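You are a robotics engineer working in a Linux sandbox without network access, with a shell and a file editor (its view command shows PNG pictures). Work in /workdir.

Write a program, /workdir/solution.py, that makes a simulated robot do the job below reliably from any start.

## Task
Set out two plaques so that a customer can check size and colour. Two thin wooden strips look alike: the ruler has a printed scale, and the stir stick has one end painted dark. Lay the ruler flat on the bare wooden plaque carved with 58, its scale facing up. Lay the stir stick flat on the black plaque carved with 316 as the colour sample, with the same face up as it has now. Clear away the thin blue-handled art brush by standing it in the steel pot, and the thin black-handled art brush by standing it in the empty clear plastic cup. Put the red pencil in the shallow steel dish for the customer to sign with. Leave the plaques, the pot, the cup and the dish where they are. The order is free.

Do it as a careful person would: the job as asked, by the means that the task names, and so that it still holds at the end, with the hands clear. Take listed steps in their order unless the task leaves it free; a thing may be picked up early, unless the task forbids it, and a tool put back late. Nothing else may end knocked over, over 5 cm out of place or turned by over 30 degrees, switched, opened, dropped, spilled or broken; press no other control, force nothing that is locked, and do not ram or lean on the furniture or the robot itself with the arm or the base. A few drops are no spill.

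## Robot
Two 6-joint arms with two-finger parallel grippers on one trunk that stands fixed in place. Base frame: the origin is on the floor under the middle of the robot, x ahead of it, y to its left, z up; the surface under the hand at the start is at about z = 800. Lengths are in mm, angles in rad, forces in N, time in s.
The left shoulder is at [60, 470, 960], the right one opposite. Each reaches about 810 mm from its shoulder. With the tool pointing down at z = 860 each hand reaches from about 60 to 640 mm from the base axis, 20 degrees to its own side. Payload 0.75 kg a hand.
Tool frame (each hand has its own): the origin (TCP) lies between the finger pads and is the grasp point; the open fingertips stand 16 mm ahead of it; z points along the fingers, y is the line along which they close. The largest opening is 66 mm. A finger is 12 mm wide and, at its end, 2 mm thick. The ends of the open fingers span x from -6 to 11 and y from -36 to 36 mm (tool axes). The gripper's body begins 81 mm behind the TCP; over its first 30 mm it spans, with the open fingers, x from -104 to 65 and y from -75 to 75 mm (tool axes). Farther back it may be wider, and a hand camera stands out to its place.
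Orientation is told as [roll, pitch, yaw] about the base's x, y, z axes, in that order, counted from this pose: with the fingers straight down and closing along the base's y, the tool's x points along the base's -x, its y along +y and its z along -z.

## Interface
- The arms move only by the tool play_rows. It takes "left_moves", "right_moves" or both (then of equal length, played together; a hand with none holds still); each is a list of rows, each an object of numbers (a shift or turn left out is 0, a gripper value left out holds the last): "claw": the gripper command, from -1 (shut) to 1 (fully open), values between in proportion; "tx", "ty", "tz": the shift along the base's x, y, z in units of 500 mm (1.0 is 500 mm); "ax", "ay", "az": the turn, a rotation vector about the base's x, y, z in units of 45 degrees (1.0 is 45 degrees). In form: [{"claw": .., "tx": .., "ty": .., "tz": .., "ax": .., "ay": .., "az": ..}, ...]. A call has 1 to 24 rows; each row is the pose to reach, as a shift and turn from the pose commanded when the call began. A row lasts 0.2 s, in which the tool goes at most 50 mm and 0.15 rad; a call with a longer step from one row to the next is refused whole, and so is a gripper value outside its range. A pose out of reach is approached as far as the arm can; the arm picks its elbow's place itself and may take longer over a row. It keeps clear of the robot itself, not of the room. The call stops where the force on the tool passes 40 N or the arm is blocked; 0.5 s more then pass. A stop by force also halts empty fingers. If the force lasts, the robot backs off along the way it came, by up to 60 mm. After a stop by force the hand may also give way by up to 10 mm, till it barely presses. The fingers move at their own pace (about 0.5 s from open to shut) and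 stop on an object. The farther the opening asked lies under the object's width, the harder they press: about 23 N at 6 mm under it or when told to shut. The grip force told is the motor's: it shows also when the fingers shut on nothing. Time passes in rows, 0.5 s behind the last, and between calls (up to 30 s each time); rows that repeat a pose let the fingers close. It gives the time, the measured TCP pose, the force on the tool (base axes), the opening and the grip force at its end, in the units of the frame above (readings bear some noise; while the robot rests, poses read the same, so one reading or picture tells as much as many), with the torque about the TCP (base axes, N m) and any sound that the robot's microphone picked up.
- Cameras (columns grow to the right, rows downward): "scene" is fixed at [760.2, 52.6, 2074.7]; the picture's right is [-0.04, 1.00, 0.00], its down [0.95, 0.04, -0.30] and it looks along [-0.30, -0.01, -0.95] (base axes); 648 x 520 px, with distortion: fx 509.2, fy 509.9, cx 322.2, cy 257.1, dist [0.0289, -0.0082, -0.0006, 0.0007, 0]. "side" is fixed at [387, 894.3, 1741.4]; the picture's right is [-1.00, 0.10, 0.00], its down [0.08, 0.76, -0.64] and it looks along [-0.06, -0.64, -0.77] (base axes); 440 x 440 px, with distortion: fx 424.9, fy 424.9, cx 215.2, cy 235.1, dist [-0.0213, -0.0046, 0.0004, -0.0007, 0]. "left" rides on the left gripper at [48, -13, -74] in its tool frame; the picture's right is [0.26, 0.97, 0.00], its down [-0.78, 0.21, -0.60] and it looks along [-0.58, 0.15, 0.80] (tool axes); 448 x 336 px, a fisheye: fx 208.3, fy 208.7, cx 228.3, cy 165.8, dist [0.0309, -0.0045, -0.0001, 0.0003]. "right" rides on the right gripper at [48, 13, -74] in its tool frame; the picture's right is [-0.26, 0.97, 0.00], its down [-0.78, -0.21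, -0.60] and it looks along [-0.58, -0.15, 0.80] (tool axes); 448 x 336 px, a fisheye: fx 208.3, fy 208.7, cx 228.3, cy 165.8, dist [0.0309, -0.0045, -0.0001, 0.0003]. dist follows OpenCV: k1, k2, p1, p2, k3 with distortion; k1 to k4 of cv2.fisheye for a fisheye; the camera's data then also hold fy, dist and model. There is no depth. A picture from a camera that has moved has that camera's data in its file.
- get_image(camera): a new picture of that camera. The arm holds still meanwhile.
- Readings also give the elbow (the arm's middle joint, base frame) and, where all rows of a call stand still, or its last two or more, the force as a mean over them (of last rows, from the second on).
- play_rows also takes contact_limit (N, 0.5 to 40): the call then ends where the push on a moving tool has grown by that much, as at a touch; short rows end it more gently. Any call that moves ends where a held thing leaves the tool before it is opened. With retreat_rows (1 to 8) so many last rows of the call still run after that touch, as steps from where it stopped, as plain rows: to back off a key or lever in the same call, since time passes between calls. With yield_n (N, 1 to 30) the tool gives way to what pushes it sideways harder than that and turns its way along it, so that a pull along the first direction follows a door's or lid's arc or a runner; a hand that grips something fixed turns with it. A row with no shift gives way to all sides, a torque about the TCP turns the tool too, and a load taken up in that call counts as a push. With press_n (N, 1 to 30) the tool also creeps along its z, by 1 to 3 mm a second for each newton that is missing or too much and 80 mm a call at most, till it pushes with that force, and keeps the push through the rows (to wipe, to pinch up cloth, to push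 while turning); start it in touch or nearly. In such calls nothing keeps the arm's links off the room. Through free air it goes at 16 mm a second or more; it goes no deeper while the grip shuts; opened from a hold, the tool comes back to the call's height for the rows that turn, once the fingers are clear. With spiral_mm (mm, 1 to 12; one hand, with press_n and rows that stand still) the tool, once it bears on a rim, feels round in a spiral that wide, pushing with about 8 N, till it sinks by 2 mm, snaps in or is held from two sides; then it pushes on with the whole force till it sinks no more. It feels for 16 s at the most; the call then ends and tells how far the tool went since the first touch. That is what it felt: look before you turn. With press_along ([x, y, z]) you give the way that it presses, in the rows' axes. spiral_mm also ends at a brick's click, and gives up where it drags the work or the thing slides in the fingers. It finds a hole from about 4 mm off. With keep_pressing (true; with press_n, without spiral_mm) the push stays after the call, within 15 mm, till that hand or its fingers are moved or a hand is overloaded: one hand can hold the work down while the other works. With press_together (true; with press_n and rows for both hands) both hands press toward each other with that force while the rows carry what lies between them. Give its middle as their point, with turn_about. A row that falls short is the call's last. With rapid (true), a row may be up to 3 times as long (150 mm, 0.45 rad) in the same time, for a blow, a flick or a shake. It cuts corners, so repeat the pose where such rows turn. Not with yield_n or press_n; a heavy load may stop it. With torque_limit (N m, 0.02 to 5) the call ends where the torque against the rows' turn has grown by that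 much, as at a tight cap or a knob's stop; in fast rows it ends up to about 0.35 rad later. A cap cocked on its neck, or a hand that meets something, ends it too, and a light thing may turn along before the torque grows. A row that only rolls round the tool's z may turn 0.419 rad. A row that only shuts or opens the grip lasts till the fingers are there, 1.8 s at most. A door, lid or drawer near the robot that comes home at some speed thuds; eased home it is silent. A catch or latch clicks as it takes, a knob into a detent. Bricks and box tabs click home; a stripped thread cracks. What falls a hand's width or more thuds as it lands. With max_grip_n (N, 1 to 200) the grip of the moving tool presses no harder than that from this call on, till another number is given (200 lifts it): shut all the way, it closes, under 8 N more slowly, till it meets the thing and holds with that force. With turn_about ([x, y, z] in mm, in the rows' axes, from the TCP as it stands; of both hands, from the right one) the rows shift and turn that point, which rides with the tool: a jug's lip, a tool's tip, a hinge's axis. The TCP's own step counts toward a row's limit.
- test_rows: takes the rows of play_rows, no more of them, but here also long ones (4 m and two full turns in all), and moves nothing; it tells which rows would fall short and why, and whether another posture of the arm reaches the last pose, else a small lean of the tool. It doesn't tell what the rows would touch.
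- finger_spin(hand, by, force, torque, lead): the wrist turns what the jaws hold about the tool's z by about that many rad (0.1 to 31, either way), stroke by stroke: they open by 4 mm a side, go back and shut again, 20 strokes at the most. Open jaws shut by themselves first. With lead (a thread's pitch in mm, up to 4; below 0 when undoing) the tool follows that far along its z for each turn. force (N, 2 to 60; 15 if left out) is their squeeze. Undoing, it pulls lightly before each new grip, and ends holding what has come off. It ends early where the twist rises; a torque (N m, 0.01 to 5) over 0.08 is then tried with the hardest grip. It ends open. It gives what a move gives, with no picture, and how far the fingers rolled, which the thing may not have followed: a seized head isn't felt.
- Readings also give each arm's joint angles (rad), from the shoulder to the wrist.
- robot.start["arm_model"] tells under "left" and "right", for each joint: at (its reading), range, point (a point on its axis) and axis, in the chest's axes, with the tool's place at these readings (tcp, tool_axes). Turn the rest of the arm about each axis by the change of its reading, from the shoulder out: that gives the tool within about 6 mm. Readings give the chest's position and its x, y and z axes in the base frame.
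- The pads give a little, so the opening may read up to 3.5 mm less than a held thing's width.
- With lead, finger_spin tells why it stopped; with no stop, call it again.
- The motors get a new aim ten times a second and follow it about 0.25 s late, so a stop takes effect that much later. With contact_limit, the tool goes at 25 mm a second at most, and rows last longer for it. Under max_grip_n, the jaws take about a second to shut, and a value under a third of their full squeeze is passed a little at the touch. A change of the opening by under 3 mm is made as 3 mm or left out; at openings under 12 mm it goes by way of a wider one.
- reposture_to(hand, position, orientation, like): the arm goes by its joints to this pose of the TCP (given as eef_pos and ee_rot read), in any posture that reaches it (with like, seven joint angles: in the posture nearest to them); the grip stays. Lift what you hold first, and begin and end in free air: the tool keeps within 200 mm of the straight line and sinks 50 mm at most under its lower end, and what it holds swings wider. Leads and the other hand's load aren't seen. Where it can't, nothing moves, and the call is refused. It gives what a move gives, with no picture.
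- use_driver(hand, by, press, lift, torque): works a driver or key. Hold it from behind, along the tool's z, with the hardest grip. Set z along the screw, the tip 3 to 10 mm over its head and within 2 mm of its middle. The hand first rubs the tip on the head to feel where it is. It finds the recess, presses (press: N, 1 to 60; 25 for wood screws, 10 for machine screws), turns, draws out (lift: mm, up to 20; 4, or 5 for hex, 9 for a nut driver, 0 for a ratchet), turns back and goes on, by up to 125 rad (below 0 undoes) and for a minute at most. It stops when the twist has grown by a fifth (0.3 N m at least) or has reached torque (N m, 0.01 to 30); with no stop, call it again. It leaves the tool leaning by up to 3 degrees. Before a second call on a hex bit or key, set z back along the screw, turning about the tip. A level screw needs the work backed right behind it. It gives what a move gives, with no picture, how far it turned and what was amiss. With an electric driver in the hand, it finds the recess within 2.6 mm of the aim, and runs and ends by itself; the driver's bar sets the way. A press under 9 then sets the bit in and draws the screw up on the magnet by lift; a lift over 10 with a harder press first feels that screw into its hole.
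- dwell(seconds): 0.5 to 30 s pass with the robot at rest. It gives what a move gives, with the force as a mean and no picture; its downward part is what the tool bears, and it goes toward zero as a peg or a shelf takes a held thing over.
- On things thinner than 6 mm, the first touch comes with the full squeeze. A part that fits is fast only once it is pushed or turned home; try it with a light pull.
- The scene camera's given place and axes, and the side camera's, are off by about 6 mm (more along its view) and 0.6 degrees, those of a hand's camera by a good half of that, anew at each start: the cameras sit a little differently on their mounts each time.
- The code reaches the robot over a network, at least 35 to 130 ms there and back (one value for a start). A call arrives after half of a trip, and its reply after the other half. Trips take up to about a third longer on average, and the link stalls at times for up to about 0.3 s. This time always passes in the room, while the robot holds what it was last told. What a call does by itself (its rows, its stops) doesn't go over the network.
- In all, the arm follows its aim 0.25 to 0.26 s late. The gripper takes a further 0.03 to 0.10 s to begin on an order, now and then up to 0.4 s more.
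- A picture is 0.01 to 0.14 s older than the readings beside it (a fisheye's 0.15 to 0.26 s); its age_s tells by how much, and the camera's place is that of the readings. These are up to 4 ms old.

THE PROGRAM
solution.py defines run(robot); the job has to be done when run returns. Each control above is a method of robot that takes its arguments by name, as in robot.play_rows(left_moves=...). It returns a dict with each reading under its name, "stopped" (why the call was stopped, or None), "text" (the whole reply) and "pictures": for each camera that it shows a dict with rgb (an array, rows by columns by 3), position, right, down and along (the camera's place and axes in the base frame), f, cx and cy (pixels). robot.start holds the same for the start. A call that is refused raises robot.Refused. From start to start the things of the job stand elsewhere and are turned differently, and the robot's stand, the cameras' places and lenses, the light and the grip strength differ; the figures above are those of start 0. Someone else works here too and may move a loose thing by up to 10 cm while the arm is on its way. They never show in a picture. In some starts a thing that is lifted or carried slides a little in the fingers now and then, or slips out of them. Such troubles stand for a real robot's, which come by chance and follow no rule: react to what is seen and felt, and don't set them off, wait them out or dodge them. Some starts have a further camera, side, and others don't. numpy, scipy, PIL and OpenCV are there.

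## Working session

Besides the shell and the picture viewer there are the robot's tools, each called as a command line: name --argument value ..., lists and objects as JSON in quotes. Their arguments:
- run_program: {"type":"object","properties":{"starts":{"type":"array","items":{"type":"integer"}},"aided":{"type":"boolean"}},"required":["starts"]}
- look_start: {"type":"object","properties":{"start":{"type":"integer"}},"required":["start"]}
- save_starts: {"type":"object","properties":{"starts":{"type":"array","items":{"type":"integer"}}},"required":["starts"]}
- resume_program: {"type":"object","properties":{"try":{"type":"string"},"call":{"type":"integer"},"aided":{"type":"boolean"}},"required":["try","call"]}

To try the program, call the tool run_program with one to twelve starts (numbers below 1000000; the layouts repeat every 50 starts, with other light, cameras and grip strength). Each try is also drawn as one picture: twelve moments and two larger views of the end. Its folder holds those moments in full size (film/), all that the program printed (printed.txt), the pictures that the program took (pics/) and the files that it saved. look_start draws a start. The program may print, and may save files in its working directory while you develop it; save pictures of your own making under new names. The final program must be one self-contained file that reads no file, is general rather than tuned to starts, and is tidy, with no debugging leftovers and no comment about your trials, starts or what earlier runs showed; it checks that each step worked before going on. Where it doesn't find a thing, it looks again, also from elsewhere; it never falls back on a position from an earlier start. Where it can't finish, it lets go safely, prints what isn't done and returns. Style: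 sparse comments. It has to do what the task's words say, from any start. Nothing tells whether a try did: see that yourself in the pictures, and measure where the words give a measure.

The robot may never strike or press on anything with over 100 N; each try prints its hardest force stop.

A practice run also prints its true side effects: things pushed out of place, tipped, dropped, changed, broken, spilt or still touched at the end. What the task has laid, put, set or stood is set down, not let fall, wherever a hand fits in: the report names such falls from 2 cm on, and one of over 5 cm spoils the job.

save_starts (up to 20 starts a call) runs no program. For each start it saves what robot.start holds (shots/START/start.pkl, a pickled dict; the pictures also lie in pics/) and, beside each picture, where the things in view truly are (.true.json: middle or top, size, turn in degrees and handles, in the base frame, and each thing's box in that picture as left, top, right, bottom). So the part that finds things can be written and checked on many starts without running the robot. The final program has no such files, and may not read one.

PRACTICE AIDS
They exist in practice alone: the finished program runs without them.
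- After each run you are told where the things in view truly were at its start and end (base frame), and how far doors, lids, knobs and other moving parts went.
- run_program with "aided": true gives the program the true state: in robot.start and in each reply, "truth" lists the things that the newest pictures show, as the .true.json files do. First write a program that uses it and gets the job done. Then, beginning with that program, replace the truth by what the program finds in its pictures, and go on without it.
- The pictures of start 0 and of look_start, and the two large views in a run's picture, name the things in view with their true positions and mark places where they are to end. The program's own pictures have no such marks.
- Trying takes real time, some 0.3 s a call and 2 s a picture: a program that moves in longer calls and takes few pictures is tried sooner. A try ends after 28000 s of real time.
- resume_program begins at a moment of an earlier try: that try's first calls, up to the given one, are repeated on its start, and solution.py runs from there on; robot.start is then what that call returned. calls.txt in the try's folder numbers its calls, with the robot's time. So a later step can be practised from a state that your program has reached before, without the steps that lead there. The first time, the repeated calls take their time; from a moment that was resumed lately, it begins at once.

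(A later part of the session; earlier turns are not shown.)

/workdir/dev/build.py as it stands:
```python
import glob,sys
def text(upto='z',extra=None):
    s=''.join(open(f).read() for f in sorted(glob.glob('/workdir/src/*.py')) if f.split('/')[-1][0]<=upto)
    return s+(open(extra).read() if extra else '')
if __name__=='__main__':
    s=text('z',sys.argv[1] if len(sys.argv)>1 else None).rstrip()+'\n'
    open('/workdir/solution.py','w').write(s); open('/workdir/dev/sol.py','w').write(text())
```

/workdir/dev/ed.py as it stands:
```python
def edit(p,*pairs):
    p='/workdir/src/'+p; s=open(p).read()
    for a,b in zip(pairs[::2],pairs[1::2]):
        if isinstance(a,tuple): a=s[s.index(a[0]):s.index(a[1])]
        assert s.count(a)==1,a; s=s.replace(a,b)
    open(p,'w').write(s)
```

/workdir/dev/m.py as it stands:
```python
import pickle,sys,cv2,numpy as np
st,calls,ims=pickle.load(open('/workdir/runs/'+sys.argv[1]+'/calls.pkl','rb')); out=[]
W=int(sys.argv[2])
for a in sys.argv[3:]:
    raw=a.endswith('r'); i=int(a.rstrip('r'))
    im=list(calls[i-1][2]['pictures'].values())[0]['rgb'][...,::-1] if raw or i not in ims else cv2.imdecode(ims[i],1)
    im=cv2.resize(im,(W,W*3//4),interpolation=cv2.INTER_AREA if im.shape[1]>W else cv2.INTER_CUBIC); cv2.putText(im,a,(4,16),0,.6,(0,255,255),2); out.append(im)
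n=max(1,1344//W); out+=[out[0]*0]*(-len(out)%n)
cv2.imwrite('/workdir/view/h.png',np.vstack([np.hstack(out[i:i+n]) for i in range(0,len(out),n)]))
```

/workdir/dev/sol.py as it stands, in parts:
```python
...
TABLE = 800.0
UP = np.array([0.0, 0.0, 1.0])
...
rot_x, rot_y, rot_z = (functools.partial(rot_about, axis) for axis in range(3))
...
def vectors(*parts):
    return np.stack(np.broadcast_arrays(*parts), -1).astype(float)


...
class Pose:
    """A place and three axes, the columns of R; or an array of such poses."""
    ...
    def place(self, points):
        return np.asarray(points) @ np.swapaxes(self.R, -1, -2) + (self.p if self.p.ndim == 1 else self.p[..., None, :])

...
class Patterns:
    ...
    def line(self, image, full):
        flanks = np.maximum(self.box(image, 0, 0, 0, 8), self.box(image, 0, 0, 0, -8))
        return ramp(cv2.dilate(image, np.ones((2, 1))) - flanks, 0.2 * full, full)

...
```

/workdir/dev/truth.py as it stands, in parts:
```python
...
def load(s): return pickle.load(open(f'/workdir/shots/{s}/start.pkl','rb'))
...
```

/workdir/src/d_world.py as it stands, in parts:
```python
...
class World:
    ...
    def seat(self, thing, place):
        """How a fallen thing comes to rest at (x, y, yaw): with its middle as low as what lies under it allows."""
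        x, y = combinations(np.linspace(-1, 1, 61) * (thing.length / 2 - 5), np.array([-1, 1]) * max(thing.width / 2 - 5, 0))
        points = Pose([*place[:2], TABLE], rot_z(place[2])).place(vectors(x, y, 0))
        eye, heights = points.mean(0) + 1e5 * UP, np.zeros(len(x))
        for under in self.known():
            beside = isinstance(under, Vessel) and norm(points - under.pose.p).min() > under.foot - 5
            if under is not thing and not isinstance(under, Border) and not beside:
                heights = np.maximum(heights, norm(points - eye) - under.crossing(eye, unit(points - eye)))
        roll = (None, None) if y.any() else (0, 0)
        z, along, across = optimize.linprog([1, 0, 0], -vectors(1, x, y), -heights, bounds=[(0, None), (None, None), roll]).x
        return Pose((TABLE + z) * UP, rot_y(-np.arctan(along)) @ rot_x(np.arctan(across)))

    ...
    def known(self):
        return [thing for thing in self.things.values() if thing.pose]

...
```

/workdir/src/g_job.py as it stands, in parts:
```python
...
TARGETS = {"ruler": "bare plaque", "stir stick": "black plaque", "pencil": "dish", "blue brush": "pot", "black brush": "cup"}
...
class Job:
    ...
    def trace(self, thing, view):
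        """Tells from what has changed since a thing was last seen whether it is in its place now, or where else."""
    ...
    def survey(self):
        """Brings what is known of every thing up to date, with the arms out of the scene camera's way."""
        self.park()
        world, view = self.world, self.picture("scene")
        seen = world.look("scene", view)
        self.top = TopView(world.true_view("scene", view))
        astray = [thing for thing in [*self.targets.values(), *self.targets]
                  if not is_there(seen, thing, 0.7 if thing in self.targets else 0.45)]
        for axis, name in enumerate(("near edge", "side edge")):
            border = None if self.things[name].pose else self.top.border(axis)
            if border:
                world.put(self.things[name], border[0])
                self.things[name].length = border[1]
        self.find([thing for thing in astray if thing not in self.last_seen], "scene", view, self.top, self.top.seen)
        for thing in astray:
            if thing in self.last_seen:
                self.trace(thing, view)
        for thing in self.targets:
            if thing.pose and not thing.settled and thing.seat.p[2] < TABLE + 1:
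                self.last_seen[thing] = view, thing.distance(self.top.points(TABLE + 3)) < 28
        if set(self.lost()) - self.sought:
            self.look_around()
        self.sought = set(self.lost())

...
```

```bash
cd /workdir; cat src/b_things.py; cat dev/trace.py
```

```text
# ---------------------------------------------------------------- the things and their outlines

# Colour mixes in which a thing is darker than the table.
WARM, COLD, RED, GREY = np.array([[-0.6, 0, 1], [1, 0, -0.4], [-0.2, 1, 0], [0.25, 0.25, 0.25]])
FLAT = Pose(TABLE * UP, np.eye(3))


class Edges:
    """Points on an outline, with its direction, the way out of the thing and the mix that shows it.

    An edge is a SIDE or an END against the table, a MARK within the thing, FAINT or against ANY ground.
    """

    FIELDS = ("point", "along", "out", "mix", "kind")
    SIDE, END, MARK, FAINT, ANY = range(5)

    def __init__(self, point, along, out, mix, kind=SIDE):
        count = len(point)
        self.point, self.along, self.out, self.mix = (np.broadcast_to(v, (count, 3)) for v in (point, along, out, mix))
        self.kind = np.broadcast_to(kind, count).copy()

    def __getitem__(self, chosen):
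        return Edges(*(getattr(self, field)[chosen] for field in self.FIELDS))

    @staticmethod
    def join(parts):
        return Edges(*(np.concatenate([getattr(part, field) for part in parts]) for field in Edges.FIELDS))


class Thing:
    """Its x is its long axis and its origin is at its foot; seat is its height and tilt where it lies."""

    faint = printed = False

    def __init__(self, name):
        self.name = name
        self.pose = None
        self.seat = FLAT
        self.settled = False
        self.overturned = False


class Slab(Thing):
    def __init__(self, name, length, width, height, jagged=0, printed=False):
        super().__init__(name)
        self.length, self.width, self.height, self.jagged, self.printed = length, width, height, jagged, printed

    def edges(self, view):
        eye, x, y = view.pose.p, self.pose.R[:, 0], self.pose.R[:, 1]
        sides = [(x, y, self.length - 2 * self.jagged, self.width, Edges.SIDE)]
        if not self.jagged:
            sides.append((y, x, self.width, self.length, Edges.END))
        parts = []
        for (along, across, length, width, kind), sign in itertools.product(sides, (-1, 1)):
            middle = self.pose.p + sign * across * width / 2
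            if (eye - middle) @ across * sign < 0:
                middle = middle + self.height * self.pose.R[:, 2]
            spots = np.linspace(5 - length / 2, length / 2 - 5, int(length / 6))
            parts.append(Edges(middle + np.outer(spots, along), along, sign * across, WARM, kind))
        return Edges.join(parts)

    def distance(self, points):
        half = np.array([self.length, self.width, self.height]) / 2
        beyond = np.abs(self.pose.local(points) - half * UP) - half
        return norm(np.maximum(beyond, 0)) + np.minimum(beyond.max(-1), 0)

    def crossing(self, eye, rays):
        eye, rays = self.pose.local(eye), rays @ self.pose.R
        reach = (np.linspace(0, self.height, 3) - eye[2]) / np.minimum(rays[:, 2:], -0.01)
        spots = np.abs(eye[:2] + reach[..., None] * rays[:, None, :2])
        return np.where((spots < np.array([self.length, self.width]) / 2 + 1.5).all(-1), reach, np.inf).min(1)

    def balls(self):
        x, y = combinations(np.linspace(-0.5, 0.5, 21) * (self.length - 4), np.array([-0.5, 0.5]) * (self.width - 4))
        return vectors(x, y, self.height / 2), np.full(len(x), self.height / 2)

    def shows_print(self, view, sees):
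        """Whether the upper face bears print, seen from close by; unlike the wood's grain, it changes along the strip."""
        x, y = np.meshgrid(np.arange(6 - self.length / 2, self.length / 2 - 6, 0.5), np.arange(4 - self.width / 2, self.width / 2 - 4, 0.5))
        points = self.pose.place(vectors(x, y, self.height))
        away = norm(points - view.pose.p)
        near = ndimage.binary_erosion(sees(points.reshape(-1, 3)).reshape(x.shape) & (away < away.min() + 25), np.ones((1, 21)))
        shade = np.log(view.colours(view.project(points))[..., 0] + 10)
        detail = ndimage.gaussian_filter(shade, (2, 1.5)) - ndimage.gaussian_filter(shade, (2, 6))
        return detail[near].std() > 0.013 if near.sum() > 1000 else not self.overturned

    def holds(self, thing):
        return self.spans(self.pose.local(thing.pose.place(thing.balls()[0])))

    def spans(self, points):
        return (np.abs(points[..., :2]) < [self.length / 2 - 8, self.width / 2 - 2]).all((-1, -2))

    def resting_poses(self, thing):
        """The ways, in its own frame, in which a strip can lie wholly on this plaque."""
        x, y, yaw = combinations(np.linspace(-40, 40, 9), np.linspace(-48, 48, 25), np.radians(np.linspace(-16, 16, 17)))
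        poses = Pose(vectors(x, y, self.height), rot_z(yaw))
        return poses[self.spans(poses.place(thing.balls()[0]))]


class Rod(Thing):
    """profile: (place, radius) pairs; plain: spans of even colour; rings: (place, way out) where one ends."""

    def __init__(self, name, profile, plain, rings):
        super().__init__(name)
        self.spots, self.radii = np.array(profile, float).T
        self.plain, self.rings = plain, rings
        self.length = self.spots[-1] - self.spots[0]
        self.width = self.height = 2 * self.radii.max()

    def radius(self, spot):
        return np.interp(spot, self.spots, self.radii)

    def axis(self, spots):
        return self.pose.place(np.outer(spots, [1, 0, 0]) + UP * self.height / 2)

    def edges(self, view):
        eye, x, parts = view.pose.p, self.pose.R[:, 0], []
        for start, end, mix in self.plain:
            spots = np.linspace(start, end, max(7, int((end - start) / 6)))
            middle = self.axis(spots)
            across = unit(np.cross(x, middle - eye))
            blur = 1.3 * norm(middle - eye) / view.focal[0]
            radius = (self.radius(spots) ** 4 + blur ** 4) ** 0.25
            for out in (across, -across):
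                parts.append(Edges(middle + out * radius[:, None], x, out, mix))
        for spot, sign, mix in self.rings:
            middle = self.axis([spot])[0]
            across = unit(np.cross(x, middle - eye))
            points = middle + np.outer([-0.35, 0, 0.35], across) * self.radius(spot) + np.cross(x, across) * self.radius(spot) * 0.85
            parts.append(Edges(points, across * 0.2, sign * x, mix, Edges.END if spot == self.spots[0] else Edges.MARK))
        return Edges.join(parts)

    def distance(self, points):
        local = self.pose.local(points) - UP * self.height / 2
        spot = np.clip(local[..., 0], self.spots[0], self.spots[-1])
        local[..., 0] -= spot
        return norm(local) - self.radius(spot)

    def crossing(self, eye, rays):
        spots = np.arange(self.spots[0], self.spots[-1], 3.0)
        return first_hit(eye, rays, self.axis(spots), self.radius(spots) + 2)

    def balls(self):
        spots = np.linspace(self.spots[0], self.spots[-1], 21)
        return vectors(spots, 0, self.height / 2), self.radius(spots)


class Vessel(Thing):
    def __init__(self, name, foot, rim, height, clear=False):
        super().__init__(name)
        self.foot, self.rim, self.height, self.faint = foot, rim, height, clear
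        self.length = self.width = 2 * rim

    def edges(self, view):
        parts = []
        for radius, height in [(self.rim, self.height)] + [(self.foot, 0)] * self.faint:
            angles = np.linspace(0, 2 * np.pi, int(radius * 1.1), endpoint=False)
            out = np.column_stack([np.cos(angles), np.sin(angles), 0 * angles])
            ring = Edges(self.pose.p + radius * out + height * UP, np.cross(UP, out), out, GREY, Edges.FAINT if self.faint else Edges.SIDE)
            parts.append(ring[unit(view.pose.p - ring.point)[:, 2] > 0.35])
        return Edges.join(parts)

    def distance(self, points):
        local = np.asarray(points) - self.pose.p
        beside = vectors(norm(local[..., :2]) - self.foot, local[..., 2])
        wall = np.array([self.rim - self.foot, self.height])
        return norm(beside - np.clip(beside @ wall / (wall @ wall), 0, 1)[..., None] * wall)

    def crossing(self, eye, rays):
        shares = np.linspace(0, 1, 12)
        reach = (TABLE + self.height * shares - eye[2]) / np.minimum(rays[:, 2:], -0.01)
        radial = norm(eye[:2] + reach[..., None] * rays[:, None, :2] - self.pose.p[:2])
        return np.where((radial < self.foot + (self.rim - self.foot) * shares + 1.5) & (reach > 0), reach, np.inf).min(1)

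    def holds(self, thing):
        return norm(thing.pose.place(thing.balls()[0])[:, :2] - self.pose.p[:2]).min() < self.foot - 5

    def resting_poses(self, thing):
        """The ways, in its own frame, in which a rod can lean on this vessel's rim."""
        heading, skew, inset = combinations(np.radians(np.arange(0, 360, 2)), np.linspace(-0.6, 0.6, 9), (3, 14, 28))
        foot = rot_z(heading + skew)[..., 0] * (inset - self.foot)[:, None] + 4 * UP
        way = unit(rot_z(heading) @ np.array([self.rim - 4, 0, self.height + 3]) - foot)
        R = rot_z(np.arctan2(way[:, 1], way[:, 0])) @ rot_y(-np.arcsin(way[:, 2]))
        return Pose(foot + R @ np.array([thing.length / 2, 0, -thing.height / 2]), R)


class Border(Thing):
    """An edge of the table, which lies on its +y side."""

    height = 0
    length = 0

    def edges(self, view):
        spots = np.arange(-self.length / 2, self.length / 2, 9.0)
        edges = Edges(self.pose.place(np.outer(spots, [1, 0, 0])), self.pose.R[:, 0], self.pose.R[:, 1], GREY)
        return edges[np.full(len(spots), self.pose.local(view.pose.p)[1] > 0)]

    def crossing(self, eye, rays):
        reach = (TABLE - eye[2]) / np.minimum(rays[:, 2], -0.01)
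        return np.where(self.pose.local(eye + reach[:, None] * rays)[:, 1] < 1.5, reach, np.inf)


def make_things():
    brush = [(-112, 1.1), (-82, 2.2), (-42, 3.2), (-2, 4.0), (23, 4.4), (38, 4.2), (51, 3.3), (82.5, 2.8), (90, 3.6), (100, 2.6), (112, 0.9)]
    pencil = [(-88.5, 3.5), (72.5, 3.5), (88.5, 0.6)]

    def art_brush(name, mix):
        return Rod(name, brush, [(-104, 48, mix), (86, 106, WARM)], [(-112, -1, mix), (51, 1, mix), (82.5, -1, WARM)])

    things = [
        Slab("ruler", 312, 34, 3, printed=True), Slab("stir stick", 300, 27, 4),
        Slab("bare plaque", 399, 130, 19, jagged=32), Slab("black plaque", 399, 130, 19, jagged=32),
        art_brush("blue brush", COLD), art_brush("black brush", GREY),
        Rod("pencil", pencil, [(-58, 70, WARM)], [(-64, -1, RED), (72.5, 1, RED)]),
        Vessel("pot", 40, 40, 105), Vessel("cup", 35, 46.5, 85, clear=True), Vessel("dish", 64, 74.5, 41),
        Border("near edge"), Border("side edge")]
    return {thing.name: thing for thing in things}


def finger_edges(opening):
    """The outline of both fingertips as the hand's camera sees it, in the tool frame."""
    parts = []
    for sign in (-1, 1):
        corners = (np.array([[15, 15.55, -15], [8.6, 2.75, 16], [8.3, 0.2, 16.3], [-1.16, 0.2, 16.3], [-13.9, 3.6, -20]])
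                   + [0, opening / 2, 0]) * [1, sign, 1]
        for start, end, count, out in ((0, 1, 8, [1, sign, 0.5]), (2, 3, 4, [0, -sign, 0]), (3, 4, 8, [0, -sign, 0])):
            a, b = corners[start], corners[end]
            points = a + np.outer(np.linspace(0.15, 0.85, count), b - a)
            parts.append(Edges(points, unit(b - a), unit(np.array(out, float)), GREY))
    return Edges.join(parts)


def finger_mask(view, tool, opening):
    """Pixels that the fingers may cover."""
    mask = np.zeros(view.rgb.shape[:2], np.uint8)
    for sign in (-1, 1):
        hull = np.array([[8.6, 0, 16.3], [-1.2, 0, 16.3], [8.6, 3, 16], [15, 16, -15], [21, 28, -32], [27, 45, -45],
                         [24, 60, -70], [-14, 3, -20], [-26, 5, -55], [-30, 5, -80], [20, 0, -50], [0, 50, -90]])
        pixels = view.project(tool.place((hull + [0, opening / 2, 0]) * [1, sign, 1]))
        cv2.fillConvexPoly(mask, cv2.convexHull(pixels.round().astype(np.int32)), 1)
    return cv2.dilate(mask, np.ones((9, 9), np.uint8)) > 0




# ======== development tracing
import pickle, time, traceback
np.set_printoptions(linewidth=250, suppress=True, precision=1)
_LOG, _CALLS, _STATE = [], [], {}
_TN = {'pot': 'brush pot', 'cup': 'mixing cup', 'dish': 'steel parts dish', 'blue brush': 'art brush', 'black brush': 'art brush'}
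def _log(*a): _LOG.append(f"[{len(_CALLS)}] " + ' '.join(map(str, a)))
class _Proxy:
    def __init__(s, r): s._r = r; s.start = r.start; s.Refused = r.Refused
    def __getattr__(s, n):
        def f(**k):
            r = getattr(s._r, n)(**k); _CALLS.append((n, k, r)); _STATE['r'] = r
            if n == 'play_rows':
                _STATE['move'] = r
                for l in r['text'].split('\n'):
                    if 'reach' in l or not l.startswith(('clock', 'left', 'right', 'chest', 'truth', 'taken', 'stops so far')) and l.strip(): _log('TEXT', l[:300])
                if 'press_n' in k:
                    h = 'left' if 'left_moves' in k else 'right'; _log(' press', r[h + '_eef_pos'], r[h + '_force'], r[h + '_opening'], r['clock'])
            return r
        return f
def _truth(t):
    T = [x for x in _STATE.get('r', {}).get('truth', []) if x['name'] == _TN.get(t.name, t.name)]
    return min(T, key=lambda x: norm(np.array(x['centre']) - t.pose.p), default=None)
def _wrap(cls, name, after=None, before=None):
    old = getattr(cls, name)
    def new(s, *a, **k):
        if before: before(s, *a, **k)
        r = old(s, *a, **k)
        if after: after(s, r, *a, **k)
        return r
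    setattr(cls, name, new)
def _b_look(w, cam, v, *a, **k): _STATE['tool'] = {h: w.tool(h) for h in SIDE}
def _a_look(w, r, cam, v, *a, **k):
    o = ''
    for h in SIDE:
        if h == cam:
            d = _STATE['tool'][h].twist_to(w.tool(h)); o += f" d{h[0]} {d[:3]}{np.degrees(d[3:])}"
        t = w.held[h]
        if t and h == cam:
            g = w.x[w.at[h, 'grip']]; o += f" grip {g[:3]}{np.degrees(g[3:])}"; x = _truth(t)
            if x: o += f" est-true {t.pose.place([0, 0, t.height / 2]) - x['centre']} tilt {np.degrees(np.arcsin(t.pose.R[2, 0])):.0f}/{x['tilt']} yaw {np.degrees(np.arctan2(t.pose.R[1, 0], t.pose.R[0, 0])):.0f}/{x['yaw']}"
    _log('look', cam, ' '.join(f"{(n if isinstance(n, str) else 'e').replace(' ', '')[:7]}:{x.found:.0f}/{x.expected:.0f}" for n, x in sorted(r.items(), key=lambda i: i[0] if isinstance(i[0], str) else i[0][0] + 'e') if x.expected), o)
    if 'search' in _STATE and r:
        s, (off, firm) = _STATE['search']; im = cv2.resize(v.rgb.astype(np.uint8), None, fx=2, fy=2, interpolation=cv2.INTER_CUBIC)
        for u, a in zip(s.pixels, firm * (np.abs(off) < 1.6 * s.noise)): cv2.circle(im, tuple(((u + .5) * 2 - .5).round().astype(int).tolist()), 1, (0, 255, 0) if a > .3 else (255, 0, 0), -1)
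        _STATE.setdefault('ims', {})[len(_CALLS)] = cv2.imencode('.jpg', im[..., ::-1])[1]
_wrap(World, 'look', _a_look, _b_look)
_wrap(World, 'align', lambda w, r, h, v: _log('ALIGN', h, h in w.aligned, w.x[w.at[h, 'mount']][:3]))
_wrap(EdgeSearch, 'nearest_edges', lambda s, r, *a: _STATE.update(search=(s, r)))
def _a_follow(a, r, poses, *x, **k):
    d = poses[-1].twist_to(a.tool); m = _STATE['move']
    _log(' move', a.hand[0], 'P' if k.get('push') else '', poses[-1].p.round(), 'err', d[:3], np.degrees(d[3:]), 'F', m[a.hand + '_force'], 'o', a.opening, 't', m['clock'])
_wrap(Arm, 'follow', _a_follow)
_wrap(Arm, 'touch', lambda a, r, p: _log(' touched', p.twist_to(a.tool)[:3]))
_wrap(Arm, 'set_opening', lambda a, r, o, *x, **k: _log(' jaws', o, '->', a.opening, _STATE['move'][a.hand + '_grip_force'], a.tool.p, _STATE['move']['text'][-90:].replace('\n', ' ') if 'ound' in _STATE['move']['text'] else ''))
def _show(p):
    g = p.grasp
    return f"{p.thing.name}>{p.target.name} {p.hand} cost {p.cost:.0f} spot {g.place(FINGERTIP)[0]:.0f} pitch {np.degrees(np.arcsin(g.R[0, 2])):.0f} flip {int(g.R[0, 0] > 0)} goal {p.goal and p.goal.p} {p.means}"
_wrap(Job, 'pick', before=lambda j, p, *a: _log('PICK', _show(p)))
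_wrap(Job, 'deliver', before=lambda j, p: _log('DELIVER', _show(p)))
_wrap(Job, 'drag', before=lambda j, p: _log('DRAG', _show(p), p.entry))
_wrap(Slab, 'shows_print', lambda t, r, *a: _log('PRINT', r))
_wrap(TopView, 'long_things', lambda t, r, *a: r and _log('FOUND', {k: np.round(v, 2).tolist() for k, v in r.items()}))
_wrap(TopView, 'vessel', lambda t, r, v, *a: _log('FOUND', v.name, np.round(r, 2).tolist()))
_wrap(View, 'changes', lambda v, r, e, p: p.shape[1] < 100 and _STATE.setdefault('shares', []).append(f"{r.mean(-1).max():.2f}"))
_wrap(World, 'seat', lambda w, r, t, p: _log('SEAT', t.name, r.p[2].round(1), np.degrees(turn_of(r.R))))
def _a_survey(j, r, *a, **k):
    o = []
    for t in j.things.values():
        x = t.pose and _truth(t)
        if x: o.append(f"{t.name[:7]}{'*' * t.settled} {(t.pose.p[:2] - x['centre'][:2]).round()}")
        elif not t.pose: o.append(t.name + ' LOST')
    _log('SURVEY', ' '.join(o), 'shares', *_STATE.pop('shares', []))
_wrap(Job, 'survey', _a_survey)
_init = Setback.__init__
def _sb(s, *a): _init(s, *a); _log('SETBACK', *a)
Setback.__init__ = _sb
_run = run
def run(robot):
    t0 = time.process_time()
    try:
        _run(_Proxy(robot))
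    except Exception:
        _log(traceback.format_exc()); print(traceback.format_exc())
    finally:
        _log('cpu', time.process_time() - t0)
        open('log.txt', 'w').write('\n'.join(_LOG) + '\n')
        pickle.dump((robot.start, _CALLS, _STATE.get('ims')), open('calls.pkl', 'wb'))
```

```bash
cd /workdir/dev; export OMP_NUM_THREADS=1; python - <<'E'
import pickle
c=pickle.load(open('../runs/027_start150/calls.pkl','rb'))
print(len(c))
for i in (43,48,51,56,63,115,129,153,164,178):
    for j in (i-1,i,i+1):
        try:
            t=c[j][2]['truth']
        except Exception as e: continue
        if c[j][0]!='get_image': continue
        print(j,c[j][0],c[j][1])
        for o in t:
            if 'stir' in o['name'] or ('brush' in o['name'] and abs(o.get('middle',[0,0])[1]-170)<60): print('   ',{k:v for k,v in o.items() if k!='box'})
        break
E
python m.py 027_start150 640 51 56 48 123
```

```text
3Traceback (most recent call last):
  File "/workdir/dev/m.py", line 6, in <module>
    im=list(calls[i-1][2]['pictures'].values())[0]['rgb'][...,::-1] if raw or i not in ims else cv2.imdecode(ims[i],1)
       ~~~~~~~~~~~~~~~~~~~~~~~~~~~~~~~~~~~~~~~~^^^
IndexError: list index out of range
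```

```bash
cd /workdir/dev; export OMP_NUM_THREADS=1; python - <<'E'
import pickle
s,c,ims=pickle.load(open('../runs/027_start150/calls.pkl','rb'))
print(len(c))
for i in (43,48,51,56,63,115,122,129,153,164,178):
    j=i-1
    t=c[j][2].get('truth',[])
    print(i,c[j][0],c[j][1] if c[j][0]=='get_image' else '')
    for o in t:
        if 'stir' in o['name'] or ('art brush' in o['name'] and abs(o['centre'][1]-170)<60): print('   ',{k:v for k,v in o.items() if k!='box'})
E
cat m.py; python m.py 027_start150 640 51 56 51r 56r
```

```text
178
43 get_image {'camera': 'left'}
    {'name': 'stir stick', 'centre': [469.0, 190.0, 835.0], 'size': [300.0, 27.0, 4.0], 'yaw': -90.0, 'tilt': 1, 'foot_top_z': [832.0, 838.0]}
    {'name': 'art brush', 'centre': [410.0, 179.0, 805.0], 'size': [225.0, 9.0, 10.0], 'yaw': 110.0, 'tilt': 0, 'foot_top_z': [800.0, 810.0]}
48 get_image {'camera': 'scene'}
    {'name': 'stir stick', 'centre': [427.0, 200.0, 802.0], 'size': [300.0, 27.0, 4.0], 'yaw': -74.0, 'tilt': 0, 'foot_top_z': [800.0, 804.0]}
    {'name': 'art brush', 'centre': [404.0, 177.0, 804.0], 'size': [225.0, 9.0, 10.0], 'yaw': 111.0, 'tilt': 72, 'foot_top_z': [797.0, 812.0]}
51 get_image {'camera': 'left'}
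    {'name': 'stir stick', 'centre': [427.0, 200.0, 802.0], 'size': [300.0, 27.0, 4.0], 'yaw': -74.0, 'tilt': 0, 'foot_top_z': [800.0, 804.0]}
    {'name': 'art brush', 'centre': [404.0, 177.0, 804.0], 'size': [225.0, 9.0, 10.0], 'yaw': 111.0, 'tilt': 72, 'foot_top_z': [797.0, 812.0]}
56 get_image {'camera': 'left'}
    {'name': 'stir stick', 'centre': [427.0, 200.0, 802.0], 'size': [300.0, 27.0, 4.0], 'yaw': -74.0, 'tilt': 0, 'foot_top_z': [800.0, 804.0]}
    {'name': 'art brush', 'centre': [404.0, 177.0, 804.0], 'size': [225.0, 9.0, 10.0], 'yaw': 111.0, 'tilt': 72, 'foot_top_z': [797.0, 812.0]}
63 get_image {'camera': 'scene'}
    {'name': 'stir stick', 'centre': [419.0, 198.0, 802.0], 'size': [300.0, 27.0, 4.0], 'yaw': -71.0, 'tilt': 0, 'foot_top_z': [800.0, 804.0]}
    {'name': 'art brush', 'centre': [404.0, 177.0, 804.0], 'size': [225.0, 9.0, 10.0], 'yaw': 110.0, 'tilt': 72, 'foot_top_z': [797.0, 812.0]}
115 get_image {'camera': 'scene'}
    {'name': 'stir stick', 'centre': [419.0, 198.0, 802.0], 'size': [300.0, 27.0, 4.0], 'yaw': -71.0, 'tilt': 0, 'foot_top_z': [800.0, 804.0]}
    {'name': 'art brush', 'centre': [404.0, 177.0, 804.0], 'size': [225.0, 9.0, 10.0], 'yaw': 110.0, 'tilt': 72, 'foot_top_z': [797.0, 812.0]}
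122 get_image {'camera': 'left'}
    {'name': 'stir stick', 'centre': [419.0, 198.0, 802.0], 'size': [300.0, 27.0, 4.0], 'yaw': -71.0, 'tilt': 0, 'foot_top_z': [800.0, 804.0]}
    {'name': 'art brush', 'centre': [404.0, 177.0, 804.0], 'size': [225.0, 9.0, 10.0], 'yaw': 110.0, 'tilt': 72, 'foot_top_z': [797.0, 812.0]}
129 get_image {'camera': 'scene'}
    {'name': 'stir stick', 'centre': [409.0, 196.0, 802.0], 'size': [300.0, 27.0, 4.0], 'yaw': -75.0, 'tilt': 0, 'foot_top_z': [800.0, 804.0]}
    {'name': 'art brush', 'centre': [394.0, 174.0, 804.0], 'size': [225.0, 9.0, 10.0], 'yaw': 105.0, 'tilt': 90, 'foot_top_z': [797.0, 811.0]}
153 get_image {'camera': 'scene'}
    {'name': 'stir stick', 'centre': [404.0, 194.0, 802.0], 'size': [300.0, 27.0, 4.0], 'yaw': -72.0, 'tilt': 0, 'foot_top_z': [800.0, 804.0]}
    {'name': 'art brush', 'centre': [390.0, 173.0, 804.0], 'size': [225.0, 9.0, 10.0], 'yaw': 107.0, 'tilt': 108, 'foot_top_z': [795.0, 813.0]}
164 get_image {'camera': 'scene'}
    {'name': 'stir stick', 'centre': [396.0, 192.0, 802.0], 'size': [300.0, 27.0, 4.0], 'yaw': -70.0, 'tilt': 0, 'foot_top_z': [800.0, 804.0]}
    {'name': 'art brush', 'centre': [383.0, 170.0, 803.0], 'size': [225.0, 9.0, 10.0], 'yaw': 111.0, 'tilt': 162, 'foot_top_z': [792.0, 814.0]}
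178 get_image {'camera': 'scene'}
    {'name': 'stir stick', 'centre': [392.0, 190.0, 802.0], 'size': [300.0, 27.0, 4.0], 'yaw': -67.0, 'tilt': 0, 'foot_top_z': [800.0, 804.0]}
    {'name': 'art brush', 'centre': [378.0, 167.0, 803.0], 'size': [225.0, 9.0, 10.0], 'yaw': 114.0, 'tilt': 162, 'foot_top_z': [792.0, 814.0]}
import pickle,sys,cv2,numpy as np
st,calls,ims=pickle.load(open('/workdir/runs/'+sys.argv[1]+'/calls.pkl','rb')); out=[]
W=int(sys.argv[2])
for a in sys.argv[3:]:
    raw=a.endswith('r'); i=int(a.rstrip('r'))
    im=list(calls[i-1][2]['pictures'].values())[0]['rgb'][...,::-1] if raw or i not in ims else cv2.imdecode(ims[i],1)
    im=cv2.resize(im,(W,W*3//4),interpolation=cv2.INTER_AREA if im.shape[1]>W else cv2.INTER_CUBIC); cv2.putText(im,a,(4,16),0,.6,(0,255,255),2); out.append(im)
n=max(1,1344//W); out+=[out[0]*0]*(-len(out)%n)
cv2.imwrite('/workdir/view/h.png',np.vstack([np.hstack(out[i:i+n]) for i in range(0,len(out),n)]))
```

View /workdir/view/h.png

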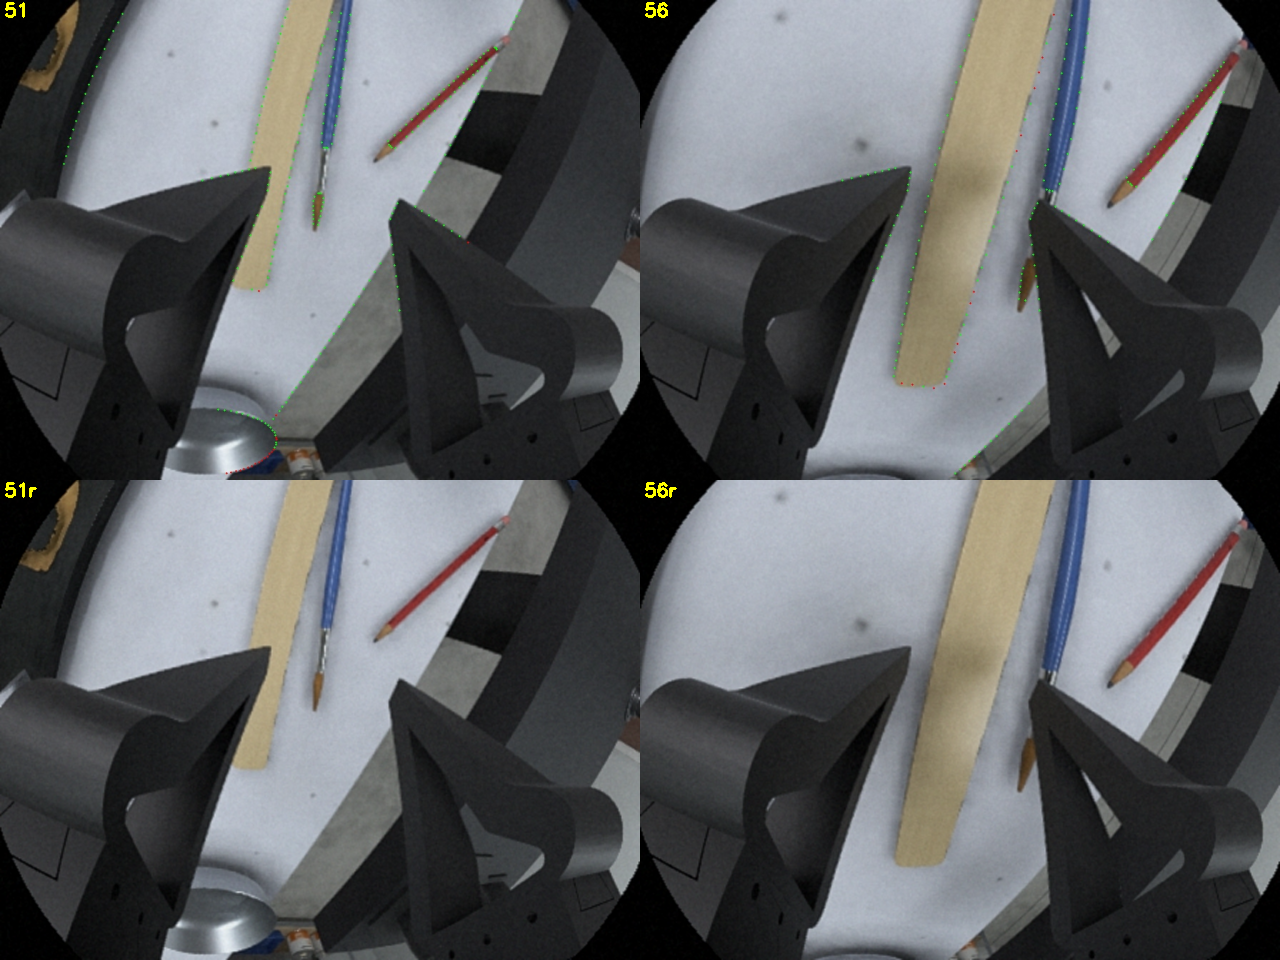

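```bash
cd /workdir/dev; export OMP_NUM_THREADS=1; cp -r ../src /tmp/src_027; grep "look left" ../runs/027_start150/log.txt | sed -n '12,40p' | grep -o "^\[[0-9]*\]\|stirsti:[0-9/]*" | paste -sd' '; cat exp4.py | head -60; cat ../src/c_search.py | sed -n 1,200p
```

```text
[118] stirsti:50/53 [122] stirsti:43/70 [132] stirsti:26/27 [136] stirsti:20/34 [143] stirsti:80/81 [147] stirsti:56/60 [155] stirsti:83/84 [158] stirsti:63/65 [167] stirsti:37/42 [171] stirsti:30/42

# experiment: forced recovery paths
_done = set()
_cd = Job.check_delivery
def _check(j, hand, target):
    t = j.world.held[hand]
    if t.name not in _done and target in j.targets.values():
        _done.add(t.name); raise Setback('forced put back')
    return _cd(j, hand, target)
Job.check_delivery = _check
_find = Job.find
def _f(j, things, camera, *a, **k):
    _find(j, things, camera, *a, **k)
    if camera == 'scene' and 'hide' not in _done:
        _done.add('hide')
        for n in ('pencil', 'cup', 'black brush', 'stir stick'): j.things[n].pose = None
Job.find = _f
_plan = Planner.plan
def _p(p, thing, target, top):
    if isinstance(thing, Slab) and ('drag', thing.name) not in _done:
        _done.add(('drag', thing.name)); d = p.drag(thing, target)
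        if d: d.cost = 1; return d
    return _plan(p, thing, target, top)
Planner.plan = _p
_comb = combinations
def combinations(*c):
    r = _comb(*c)
    if len(c) == 2 and tuple(c[0]) == (-45, 0, 45): r = r[:, np.abs(r).sum(0) > 30]
    return r
# ---------------------------------------------------------------- finding the things from above

class TopView:
    """The table as seen straight from above, in colours relative to its own white."""

    CELL = 2.5
    XS, YS = np.arange(150, 880, CELL), np.arange(-800, 780, CELL)
    GRID = np.stack(np.meshgrid(XS, YS, indexing="ij"), -1)

    def __init__(self, view):
        self.view = view
        rgb, self.seen = self.level(TABLE + 3)
        self.white = self.fit_white(rgb)
        self.rgb = np.where(self.seen[..., None], rgb / self.white, 0.5).astype(np.float32)
        red, green, blue = np.moveaxis(self.rgb, -1, 0)
        self.bare = (self.rgb.min(-1) > 0.72) & (np.ptp(self.rgb, axis=-1) < 0.1)

    def points(self, height):
        return np.dstack([self.GRID, np.full(self.GRID.shape[:2], height)])

    def level(self, height):
        pixels = self.view.project(self.points(height))
        return self.view.colours(pixels), self.view.shows(pixels, 1)

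    def fit_white(self, rgb):
        x, y = np.moveaxis((self.GRID - self.GRID.mean((0, 1))) / 700, -1, 0)
        terms = np.stack([1 + 0 * x, x, y, x * x, x * y, y * y], -1)
        few, colours = terms[::4, ::4][self.seen[::4, ::4]], rgb[::4, ::4][self.seen[::4, ::4]]
        white = np.median(colours[colours.min(1) >= np.percentile(colours.min(1), 65)], 0)
        for tolerance in (0.2, 0.1, 0.06):
            table = (np.abs(colours / white - 1) < tolerance).all(1)
            factors = np.linalg.lstsq(few[table], colours[table], rcond=None)[0]
            white = few @ factors
        return np.maximum(terms @ factors, 20)

    def cell(self, points):
        index = np.round((np.asarray(points)[..., :2] - self.GRID[0, 0]) / self.CELL).astype(int)
        return tuple(np.moveaxis(np.clip(index, 0, np.array(self.seen.shape) - 1), -1, 0))

    def room(self, thing):
        """How far it is from each cell to anything but bare table and that thing."""
        own = thing.distance(self.points(TABLE)) < 10
        return ndimage.distance_transform_edt(ndimage.binary_closing(self.bare | own, np.ones((4, 4)))) * self.CELL

    def border(self, axis):
        """The line where the table begins along x (0) or y (1): its middle, direction and length."""
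        table = np.moveaxis(ndimage.binary_opening(self.bare, np.ones((9, 9))), axis, 0)
        grid, seen = np.moveaxis(self.GRID, axis, 0), np.moveaxis(self.seen, axis, 0)
        first, lines = table.argmax(0), np.arange(table.shape[1])
        real = (first > 2) & seen[np.maximum(first - 3, 0), lines]
        points = grid[first, lines][real]
        if len(points) < 60:
            return None
        best = np.zeros(len(points), bool)
        for a, b in np.random.default_rng(0).choice(len(points), (60, 2)):
            way = unit(points[b] - points[a])
            near = np.abs((points - points[a]) @ [-way[1], way[0]]) < 4
            if abs(way[1 - axis]) > 0.9 and near.sum() > best.sum():
                best = near
        if best.sum() < 60:
            return None
        way = np.linalg.svd(points[best] - points[best].mean(0), full_matrices=False)[2][0]
        way *= np.sign(-way[1] if axis == 0 else way[0])
        reach = np.percentile((points[best] - points[best].mean(0)) @ way, [2, 98])
        middle = points[best].mean(0) + way * reach.mean()
        return np.r_[middle, np.arctan2(way[1], way[0])], np.ptp(reach)

    def long_things(self, things, shown):
        """The best (score, x, y, yaw) for plaques, strips and rods; cells that are not shown count as bare."""
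        layers = np.dstack([1 + shown[..., None] * (self.rgb - 1), 0.4 * ramp(self.GRID[..., 0], 730, 790)]).astype(np.float32)
        rows, columns = self.seen.shape
        best = {thing.name: (-np.inf,) for thing in things}
        eye = self.view.pose.p
        for degrees in np.arange(0, 180, 3.0) if things else ():
            c, s = np.cos(np.radians(degrees)), np.sin(np.radians(degrees))
            size = np.array([abs(c) * rows + abs(s) * columns, abs(s) * rows + abs(c) * columns]).astype(int)
            back = np.array([[s, c, 0], [c, -s, 0]])
            back[:, 2] = np.array([columns, rows]) / 2 - back[:, :2] @ size / 2
            *colours, out_of_reach = cv2.split(cv2.warpAffine(
                layers, back, tuple(size.tolist()), flags=cv2.INTER_LINEAR | cv2.WARP_INVERSE_MAP, borderValue=(0.5,) * 4))
            patterns = Patterns(colours, self.CELL)
            for thing in things:
                for half_turns, score in enumerate(patterns.scores(thing.name)):
                    _, top, _, spot = cv2.minMaxLoc(score - out_of_reach)
                    yaw = np.radians(degrees + 180 * half_turns)
                    if thing.pose and thing.name == "stir stick":
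                        top += 0.04 * np.cos(yaw - thing.pose.yaw)
                    if top > best[thing.name][0]:
                        place = self.GRID[0, 0] + (back @ np.r_[spot, 1])[::-1] * self.CELL
                        place += (eye[:2] - place) * (0.7 * thing.height - 3) / (eye[2] - TABLE)
                        best[thing.name] = (top, *place, yaw)
        return best

    def vessel(self, vessel, shown):
        """The best (score, x, y, yaw) for a round thing, from its rim and the shade inside it."""
        rgb = (self.level(TABLE + vessel.height)[0] / self.white).astype(np.float32)
        grey = cv2.GaussianBlur(rgb.mean(-1), (0, 0), 0.8)
        slope = [cv2.Sobel(grey, cv2.CV_32F, *order, scale=1 / 8) for order in ((0, 1), (1, 0))]
        full = 0.012 if vessel.faint else 0.05
        votes, angles = np.zeros_like(grey), np.linspace(0, 2 * np.pi, 48, endpoint=False)
        for c, s in zip(np.cos(angles).tolist(), np.sin(angles).tolist()):
            outward, around = slope[0] * c + slope[1] * s, np.abs(slope[1] * c - slope[0] * s)
            vote = ramp((np.abs(outward) if vessel.faint else outward) - 1.5 * around, 0, full)
            votes += shift(vote, s * vessel.rim / self.CELL, c * vessel.rim / self.CELL) / len(angles)
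        disc = cv2.getStructuringElement(cv2.MORPH_ELLIPSE, (int(1.8 * vessel.rim / self.CELL) | 1,) * 2).astype(np.float32)

        def inside(image):
            return cv2.filter2D(image, -1, disc / disc.sum())

        shade = inside(grey)
        if vessel.faint:
            spread = np.sqrt(np.maximum(inside(grey ** 2) - shade ** 2, 0))
            fits = ramp(shade, 0.6, 0.72) * ramp(shade, 1.0, 0.96) * ramp(spread, 0.17, 0.11)
        else:
            fits = ramp(shade, 0.95, 0.8) * ramp(shade, 0.12, 0.2)
        _, top, _, (column, row) = cv2.minMaxLoc(votes * fits * shown * ramp(inside(np.ptp(rgb, axis=-1)), 0.16, 0.1))
        return top, self.XS[row], self.YS[column], 0.0


def shift(image, right, down):
    """The image as read so many pixels to the right and down."""
    matrix = np.array([[1, 0, right], [0, 1, down]], float)
    return cv2.warpAffine(image, matrix, image.shape[1::-1], flags=cv2.INTER_LINEAR | cv2.WARP_INVERSE_MAP,
                          borderMode=cv2.BORDER_REPLICATE)


class Patterns:
    """How well each long thing matches a top view, lying along its rows."""

    def __init__(self, colours, cell):
        self.cell = cell
        self.red, self.green, self.blue = colours

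    def wood(self):
        return ramp((self.red - self.blue) / (self.red + 0.1), 0.07, 0.17) * ramp(self.red, 0.35, 0.55)

    def dark(self):
        return ramp(self.red, 0.7, 0.45)

    def dark_line(self):
        return self.line(1 - self.green, 0.27)

    def warm_line(self):
        return self.tinted_line(self.red - self.blue, 0.11)

    def blue_line(self):
        return self.tinted_line(self.blue - self.red, 0.07)

    def box(self, image, start, end, width=0, aside=0):
        size = round(abs(end - start) / self.cell) | 1, round(width / self.cell) | 1
        mean = image if size == (1, 1) else cv2.blur(image, size, borderType=cv2.BORDER_CONSTANT)
        return np.roll(mean, (-round(aside / self.cell), -round((start + end) / 2 / self.cell)), (0, 1))

    def band(self, image, width, flank):
        return self.box(image, 0, 0, width) - (self.box(image, 0, 0, 0, flank) + self.box(image, 0, 0, 0, -flank)) / 2

    def line(self, image, full):
        flanks = np.maximum(self.box(image, 0, 0, 0, 8), self.box(image, 0, 0, 0, -8))
        return ramp(cv2.dilate(image, np.ones((2, 1))) - flanks, 0.2 * full, full)

    def tinted_line(self, tint, full):
        """Where the camera smears colours, such a line shows only as a dark one within a patch of its tint."""
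        return np.maximum(self.line(tint, full), self.dark_line * ramp(tint, 0.3 * full, 0.75 * full))

    def two_parts(self, first, first_span, second, second_span, share):
        return [share * self.box(first, *way * np.array(first_span)) + (1 - share) * self.box(second, *way * np.array(second_span))
                for way in (1, -1)]

    def scores(self, name):
        """One map, or one for each way round if the ends are unlike."""
        box = self.box
        if name == "ruler":
            beyond = np.maximum(self.wood, self.dark)
            ends = box(beyond, 160, 180, 27) + box(beyond, -180, -160, 27)
            return [box(self.band(self.wood, 27, 25), -156, 156) - 0.15 * ends]
        if name == "stir stick":
            return self.two_parts(self.band(self.wood, 20, 21), (-150, 62), self.band(self.dark, 20, 21), (68, 150), 0.6)
        if name == "bare plaque":
            ends = box(self.wood, 183, 225, 120) + box(self.wood, -225, -183, 120)
            return [box(self.band(self.wood, 120, 73), -183, 183) - 0.15 * ends]
        if name == "black plaque":
            solid = np.maximum(self.dark, self.wood)
            ends = np.minimum(box(self.dark, 125, 183, 120), box(self.dark, -183, -125, 120))
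            digits = ramp(box(self.wood, -100, 100, 100), 0.05, 0.2)
            return [(box(self.band(solid, 120, 73), -183, 183) + ends + digits) / 3]
        tip = cv2.dilate(self.warm_line, np.ones((3, 1)))
        if name == "pencil":
            return self.two_parts(self.tinted_line(self.red - self.green, 0.09), (-64, 72), tip, (73, 83), 0.94)
        handle = self.blue_line if name == "blue brush" else self.dark_line * (1 - self.blue_line) * (1 - self.warm_line)
        return self.two_parts(handle, (-105, 51), tip, (84, 106), 0.75)
```

```bash
cd /workdir/dev; export OMP_NUM_THREADS=1; python - <<'E'
from ed import edit
edit('d_world.py', '''        points = Pose([*place[:2], TABLE], rot_z(place[2])).place(vectors(x, y, 0))
        eye, heights = points.mean(0) + 1e5 * UP, np.zeros(len(x))
        for under in self.known():
            beside =''', '''        flat = Pose([*place[:2], TABLE], rot_z(place[2]))
        eye, heights = flat.p + 1e5 * UP, np.zeros(len(x))
        for under in self.known():
            # A rod bears it only by passing under its middle line.
            points = flat.place(vectors(x, 0 if isinstance(under, Rod) else y, 0))
            beside =''')
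edit('g_job.py', '''        for thing in astray:
            if thing in self.last_seen:
                self.trace(thing, view)
''', '''        # Rods first, as a strip may have come to rest on one.
        for thing in sorted(astray, key=lambda thing: isinstance(thing, Slab)):
            if thing in self.last_seen:
                self.trace(thing, view)
''')
E
cat > exp8.py <<'E'

# experiment: resume after a slip
_run8 = run
def run(robot):
    pics = {}
    for c in ('left', 'right'):
        r = robot.get_image(camera=c); pics.update(r['pictures'])
    robot.start = dict(r, pictures=pics)
    for n in ('ruler',): TARGETS.pop(n, None)
    _run8(robot)
_ji = Job.__init__
def _j(j, robot):
    _ji(j, robot); j.handled.add(j.things['stir stick']); j.planner.setbacks[j.things['stir stick']] = 1
Job.__init__ = _j
_fi = Job.find
def _f(j, things, *a, **k):
    _fi(j, [t for t in things if t not in j.handled], *a, **k)
    if j.handled & set(things): _fi(j, [t for t in things if t in j.handled], *a, **k)
Job.find = _f
E
cat trace.py exp8.py > /tmp/e.py; python build.py /tmp/e.py; sed -n 40,50p ../runs/027_start150/calls.txt | cut -c1-150
```

```text
40 64.2 s play_rows
41 65.6 s play_rows
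42 67.8 s play_rows
43 67.9 s get_image
44 70.1 s play_rows
45 72.9 s play_rows
46 78.4 s play_rows
47 79.2 s play_rows
48 79.3 s get_image
49 92.4 s play_rows
50 94.0 s play_rows
```

resume_program --try "027_start150" --call 47 --aided true

```text
start 150: the program ran to its end; ended at 79 s after 2 calls; force stops 0; side effects: stir stick was dropped, not set down; picture: runs/028_start150/film.png
truly, at the start (base frame, mm): ruler middle [437.0, -365.0, 801.0], turned -98.0 degrees; bare plaque middle [672.0, -346.0, 809.0], turned -94.0 degrees; stir stick middle [470.0, 190.0, 802.0], turned -90.0 degrees; black plaque middle [610.0, 160.0, 809.0], turned -90.0 degrees; art brush middle [410.0, 179.0, 805.0], turned 110.0 degrees; brush pot middle [466.0, -4.0, 852.0], turned 87.0 degrees; art brush middle [333.0, -352.0, 805.0], turned -101.0 degrees; mixing cup middle [348.0, -134.0, 843.0], turned -67.0 degrees; pencil middle [320.0, 133.0, 804.0], turned 72.0 degrees; steel parts dish middle [372.0, 522.0, 820.0], turned 50.0 degrees
truly, at the end (base frame, mm): ruler middle [663.0, -365.0, 821.0], turned -93.0 degrees; bare plaque middle [672.0, -346.0, 809.0], turned -94.0 degrees; stir stick middle [427.0, 200.0, 802.0], turned -74.0 degrees; black plaque middle [610.0, 160.0, 809.0], turned -90.0 degrees; art brush middle [404.0, 177.0, 804.0], turned 111.0 degrees; brush pot middle [466.0, -4.0, 852.0], turned 87.0 degrees; art brush middle [333.0, -352.0, 805.0], turned -101.0 degrees; mixing cup middle [348.0, -134.0, 843.0], turned -67.0 degrees; pencil middle [320.0, 133.0, 804.0], turned 72.0 degrees; steel parts dish middle [372.0, 522.0, 820.0], turned 50.0 degrees
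truly, parts that move: right table drawer slides from 0 (shut) to 320 (open) mm: 0 at the start, 0 to 0 on the way, 0 at the end; middle table drawer slides from 0 (shut) to 320 (open) mm: 0 at the start, 0 to 0 on the way, 0 at the end
Traceback (most recent call last):
  File "solution.py", line 1858, in run
    _run(_Proxy(robot))
    ~~~~^^^^^^^^^^^^^^^
  File "solution.py", line 1770, in run
    job = Job(robot)
  File "solution.py", line 1877, in _j
    _ji(j, robot); j.handled.add(j.things['stir stick']); j.planner.setbacks[j.things['stir stick']] = 1
    ~~~^^^^^^^^^^
  File "solution.py", line 1479, in __init__
    self.world = World({hand: read_pose(robot.start, hand).inverse() @ view.pose for hand, view in views.items()})
                              ~~~~~~~~~^^^^^^^^^^^^^^^^^^^
  File "solution.py", line 1361, in read_pose
    return Pose(reply[f"{hand}_eef_pos"], Rotation.from_euler("xyz", reply[f"{hand}_ee_rot"]).as_matrix() @ DOWN)
                ~~~~~^^^^^^^^^^^^^^^^^^^
KeyError: 'left_eef_pos'
```

```bash
cd /workdir/dev; export OMP_NUM_THREADS=1; sed -i 's/robot.start = dict(r, pictures=pics)/robot.start = dict(robot.dwell(seconds=0.5), pictures=pics)/' exp8.py; cat trace.py exp8.py > /tmp/e.py; python build.py /tmp/e.py
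```

```text
(no output)
```

resume_program --try "027_start150" --call 47 --aided true

```text
start 150: the program ran to its end; ended at 242 s after 108 calls; force stops 0; side effects: none; picture: runs/029_start150/film.png
truly, at the start (base frame, mm): ruler middle [437.0, -365.0, 801.0], turned -98.0 degrees; bare plaque middle [672.0, -346.0, 809.0], turned -94.0 degrees; stir stick middle [470.0, 190.0, 802.0], turned -90.0 degrees; black plaque middle [610.0, 160.0, 809.0], turned -90.0 degrees; art brush middle [410.0, 179.0, 805.0], turned 110.0 degrees; brush pot middle [466.0, -4.0, 852.0], turned 87.0 degrees; art brush middle [333.0, -352.0, 805.0], turned -101.0 degrees; mixing cup middle [348.0, -134.0, 843.0], turned -67.0 degrees; pencil middle [320.0, 133.0, 804.0], turned 72.0 degrees; steel parts dish middle [372.0, 522.0, 820.0], turned 50.0 degrees
truly, at the end (base frame, mm): ruler middle [663.0, -365.0, 821.0], turned -93.0 degrees; bare plaque middle [672.0, -346.0, 809.0], turned -94.0 degrees; stir stick middle [602.0, 163.0, 821.0], turned -90.0 degrees; black plaque middle [610.0, 161.0, 809.0], turned -90.0 degrees; art brush middle [492.0, -11.0, 898.0], turned -18.0 degrees; brush pot middle [466.0, -4.0, 852.0], turned 87.0 degrees; art brush middle [358.0, -173.0, 891.0], turned -75.0 degrees; mixing cup middle [348.0, -133.0, 843.0], turned -67.0 degrees; pencil middle [356.0, 551.0, 833.0], turned 121.0 degrees; steel parts dish middle [372.0, 522.0, 820.0], turned 50.0 degrees
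truly, parts that move: middle table drawer slides from 0 (shut) to 320 (open) mm: 0 at the start, 0 to 0 on the way, 0 at the end; right table drawer slides from 0 (shut) to 320 (open) mm: 0 at the start, 0 to 0 on the way, 0 at the end; left table drawer slides from 0 (shut) to 320 (open) mm: 0 at the start, 0 to 0 on the way, 0 at the end
```

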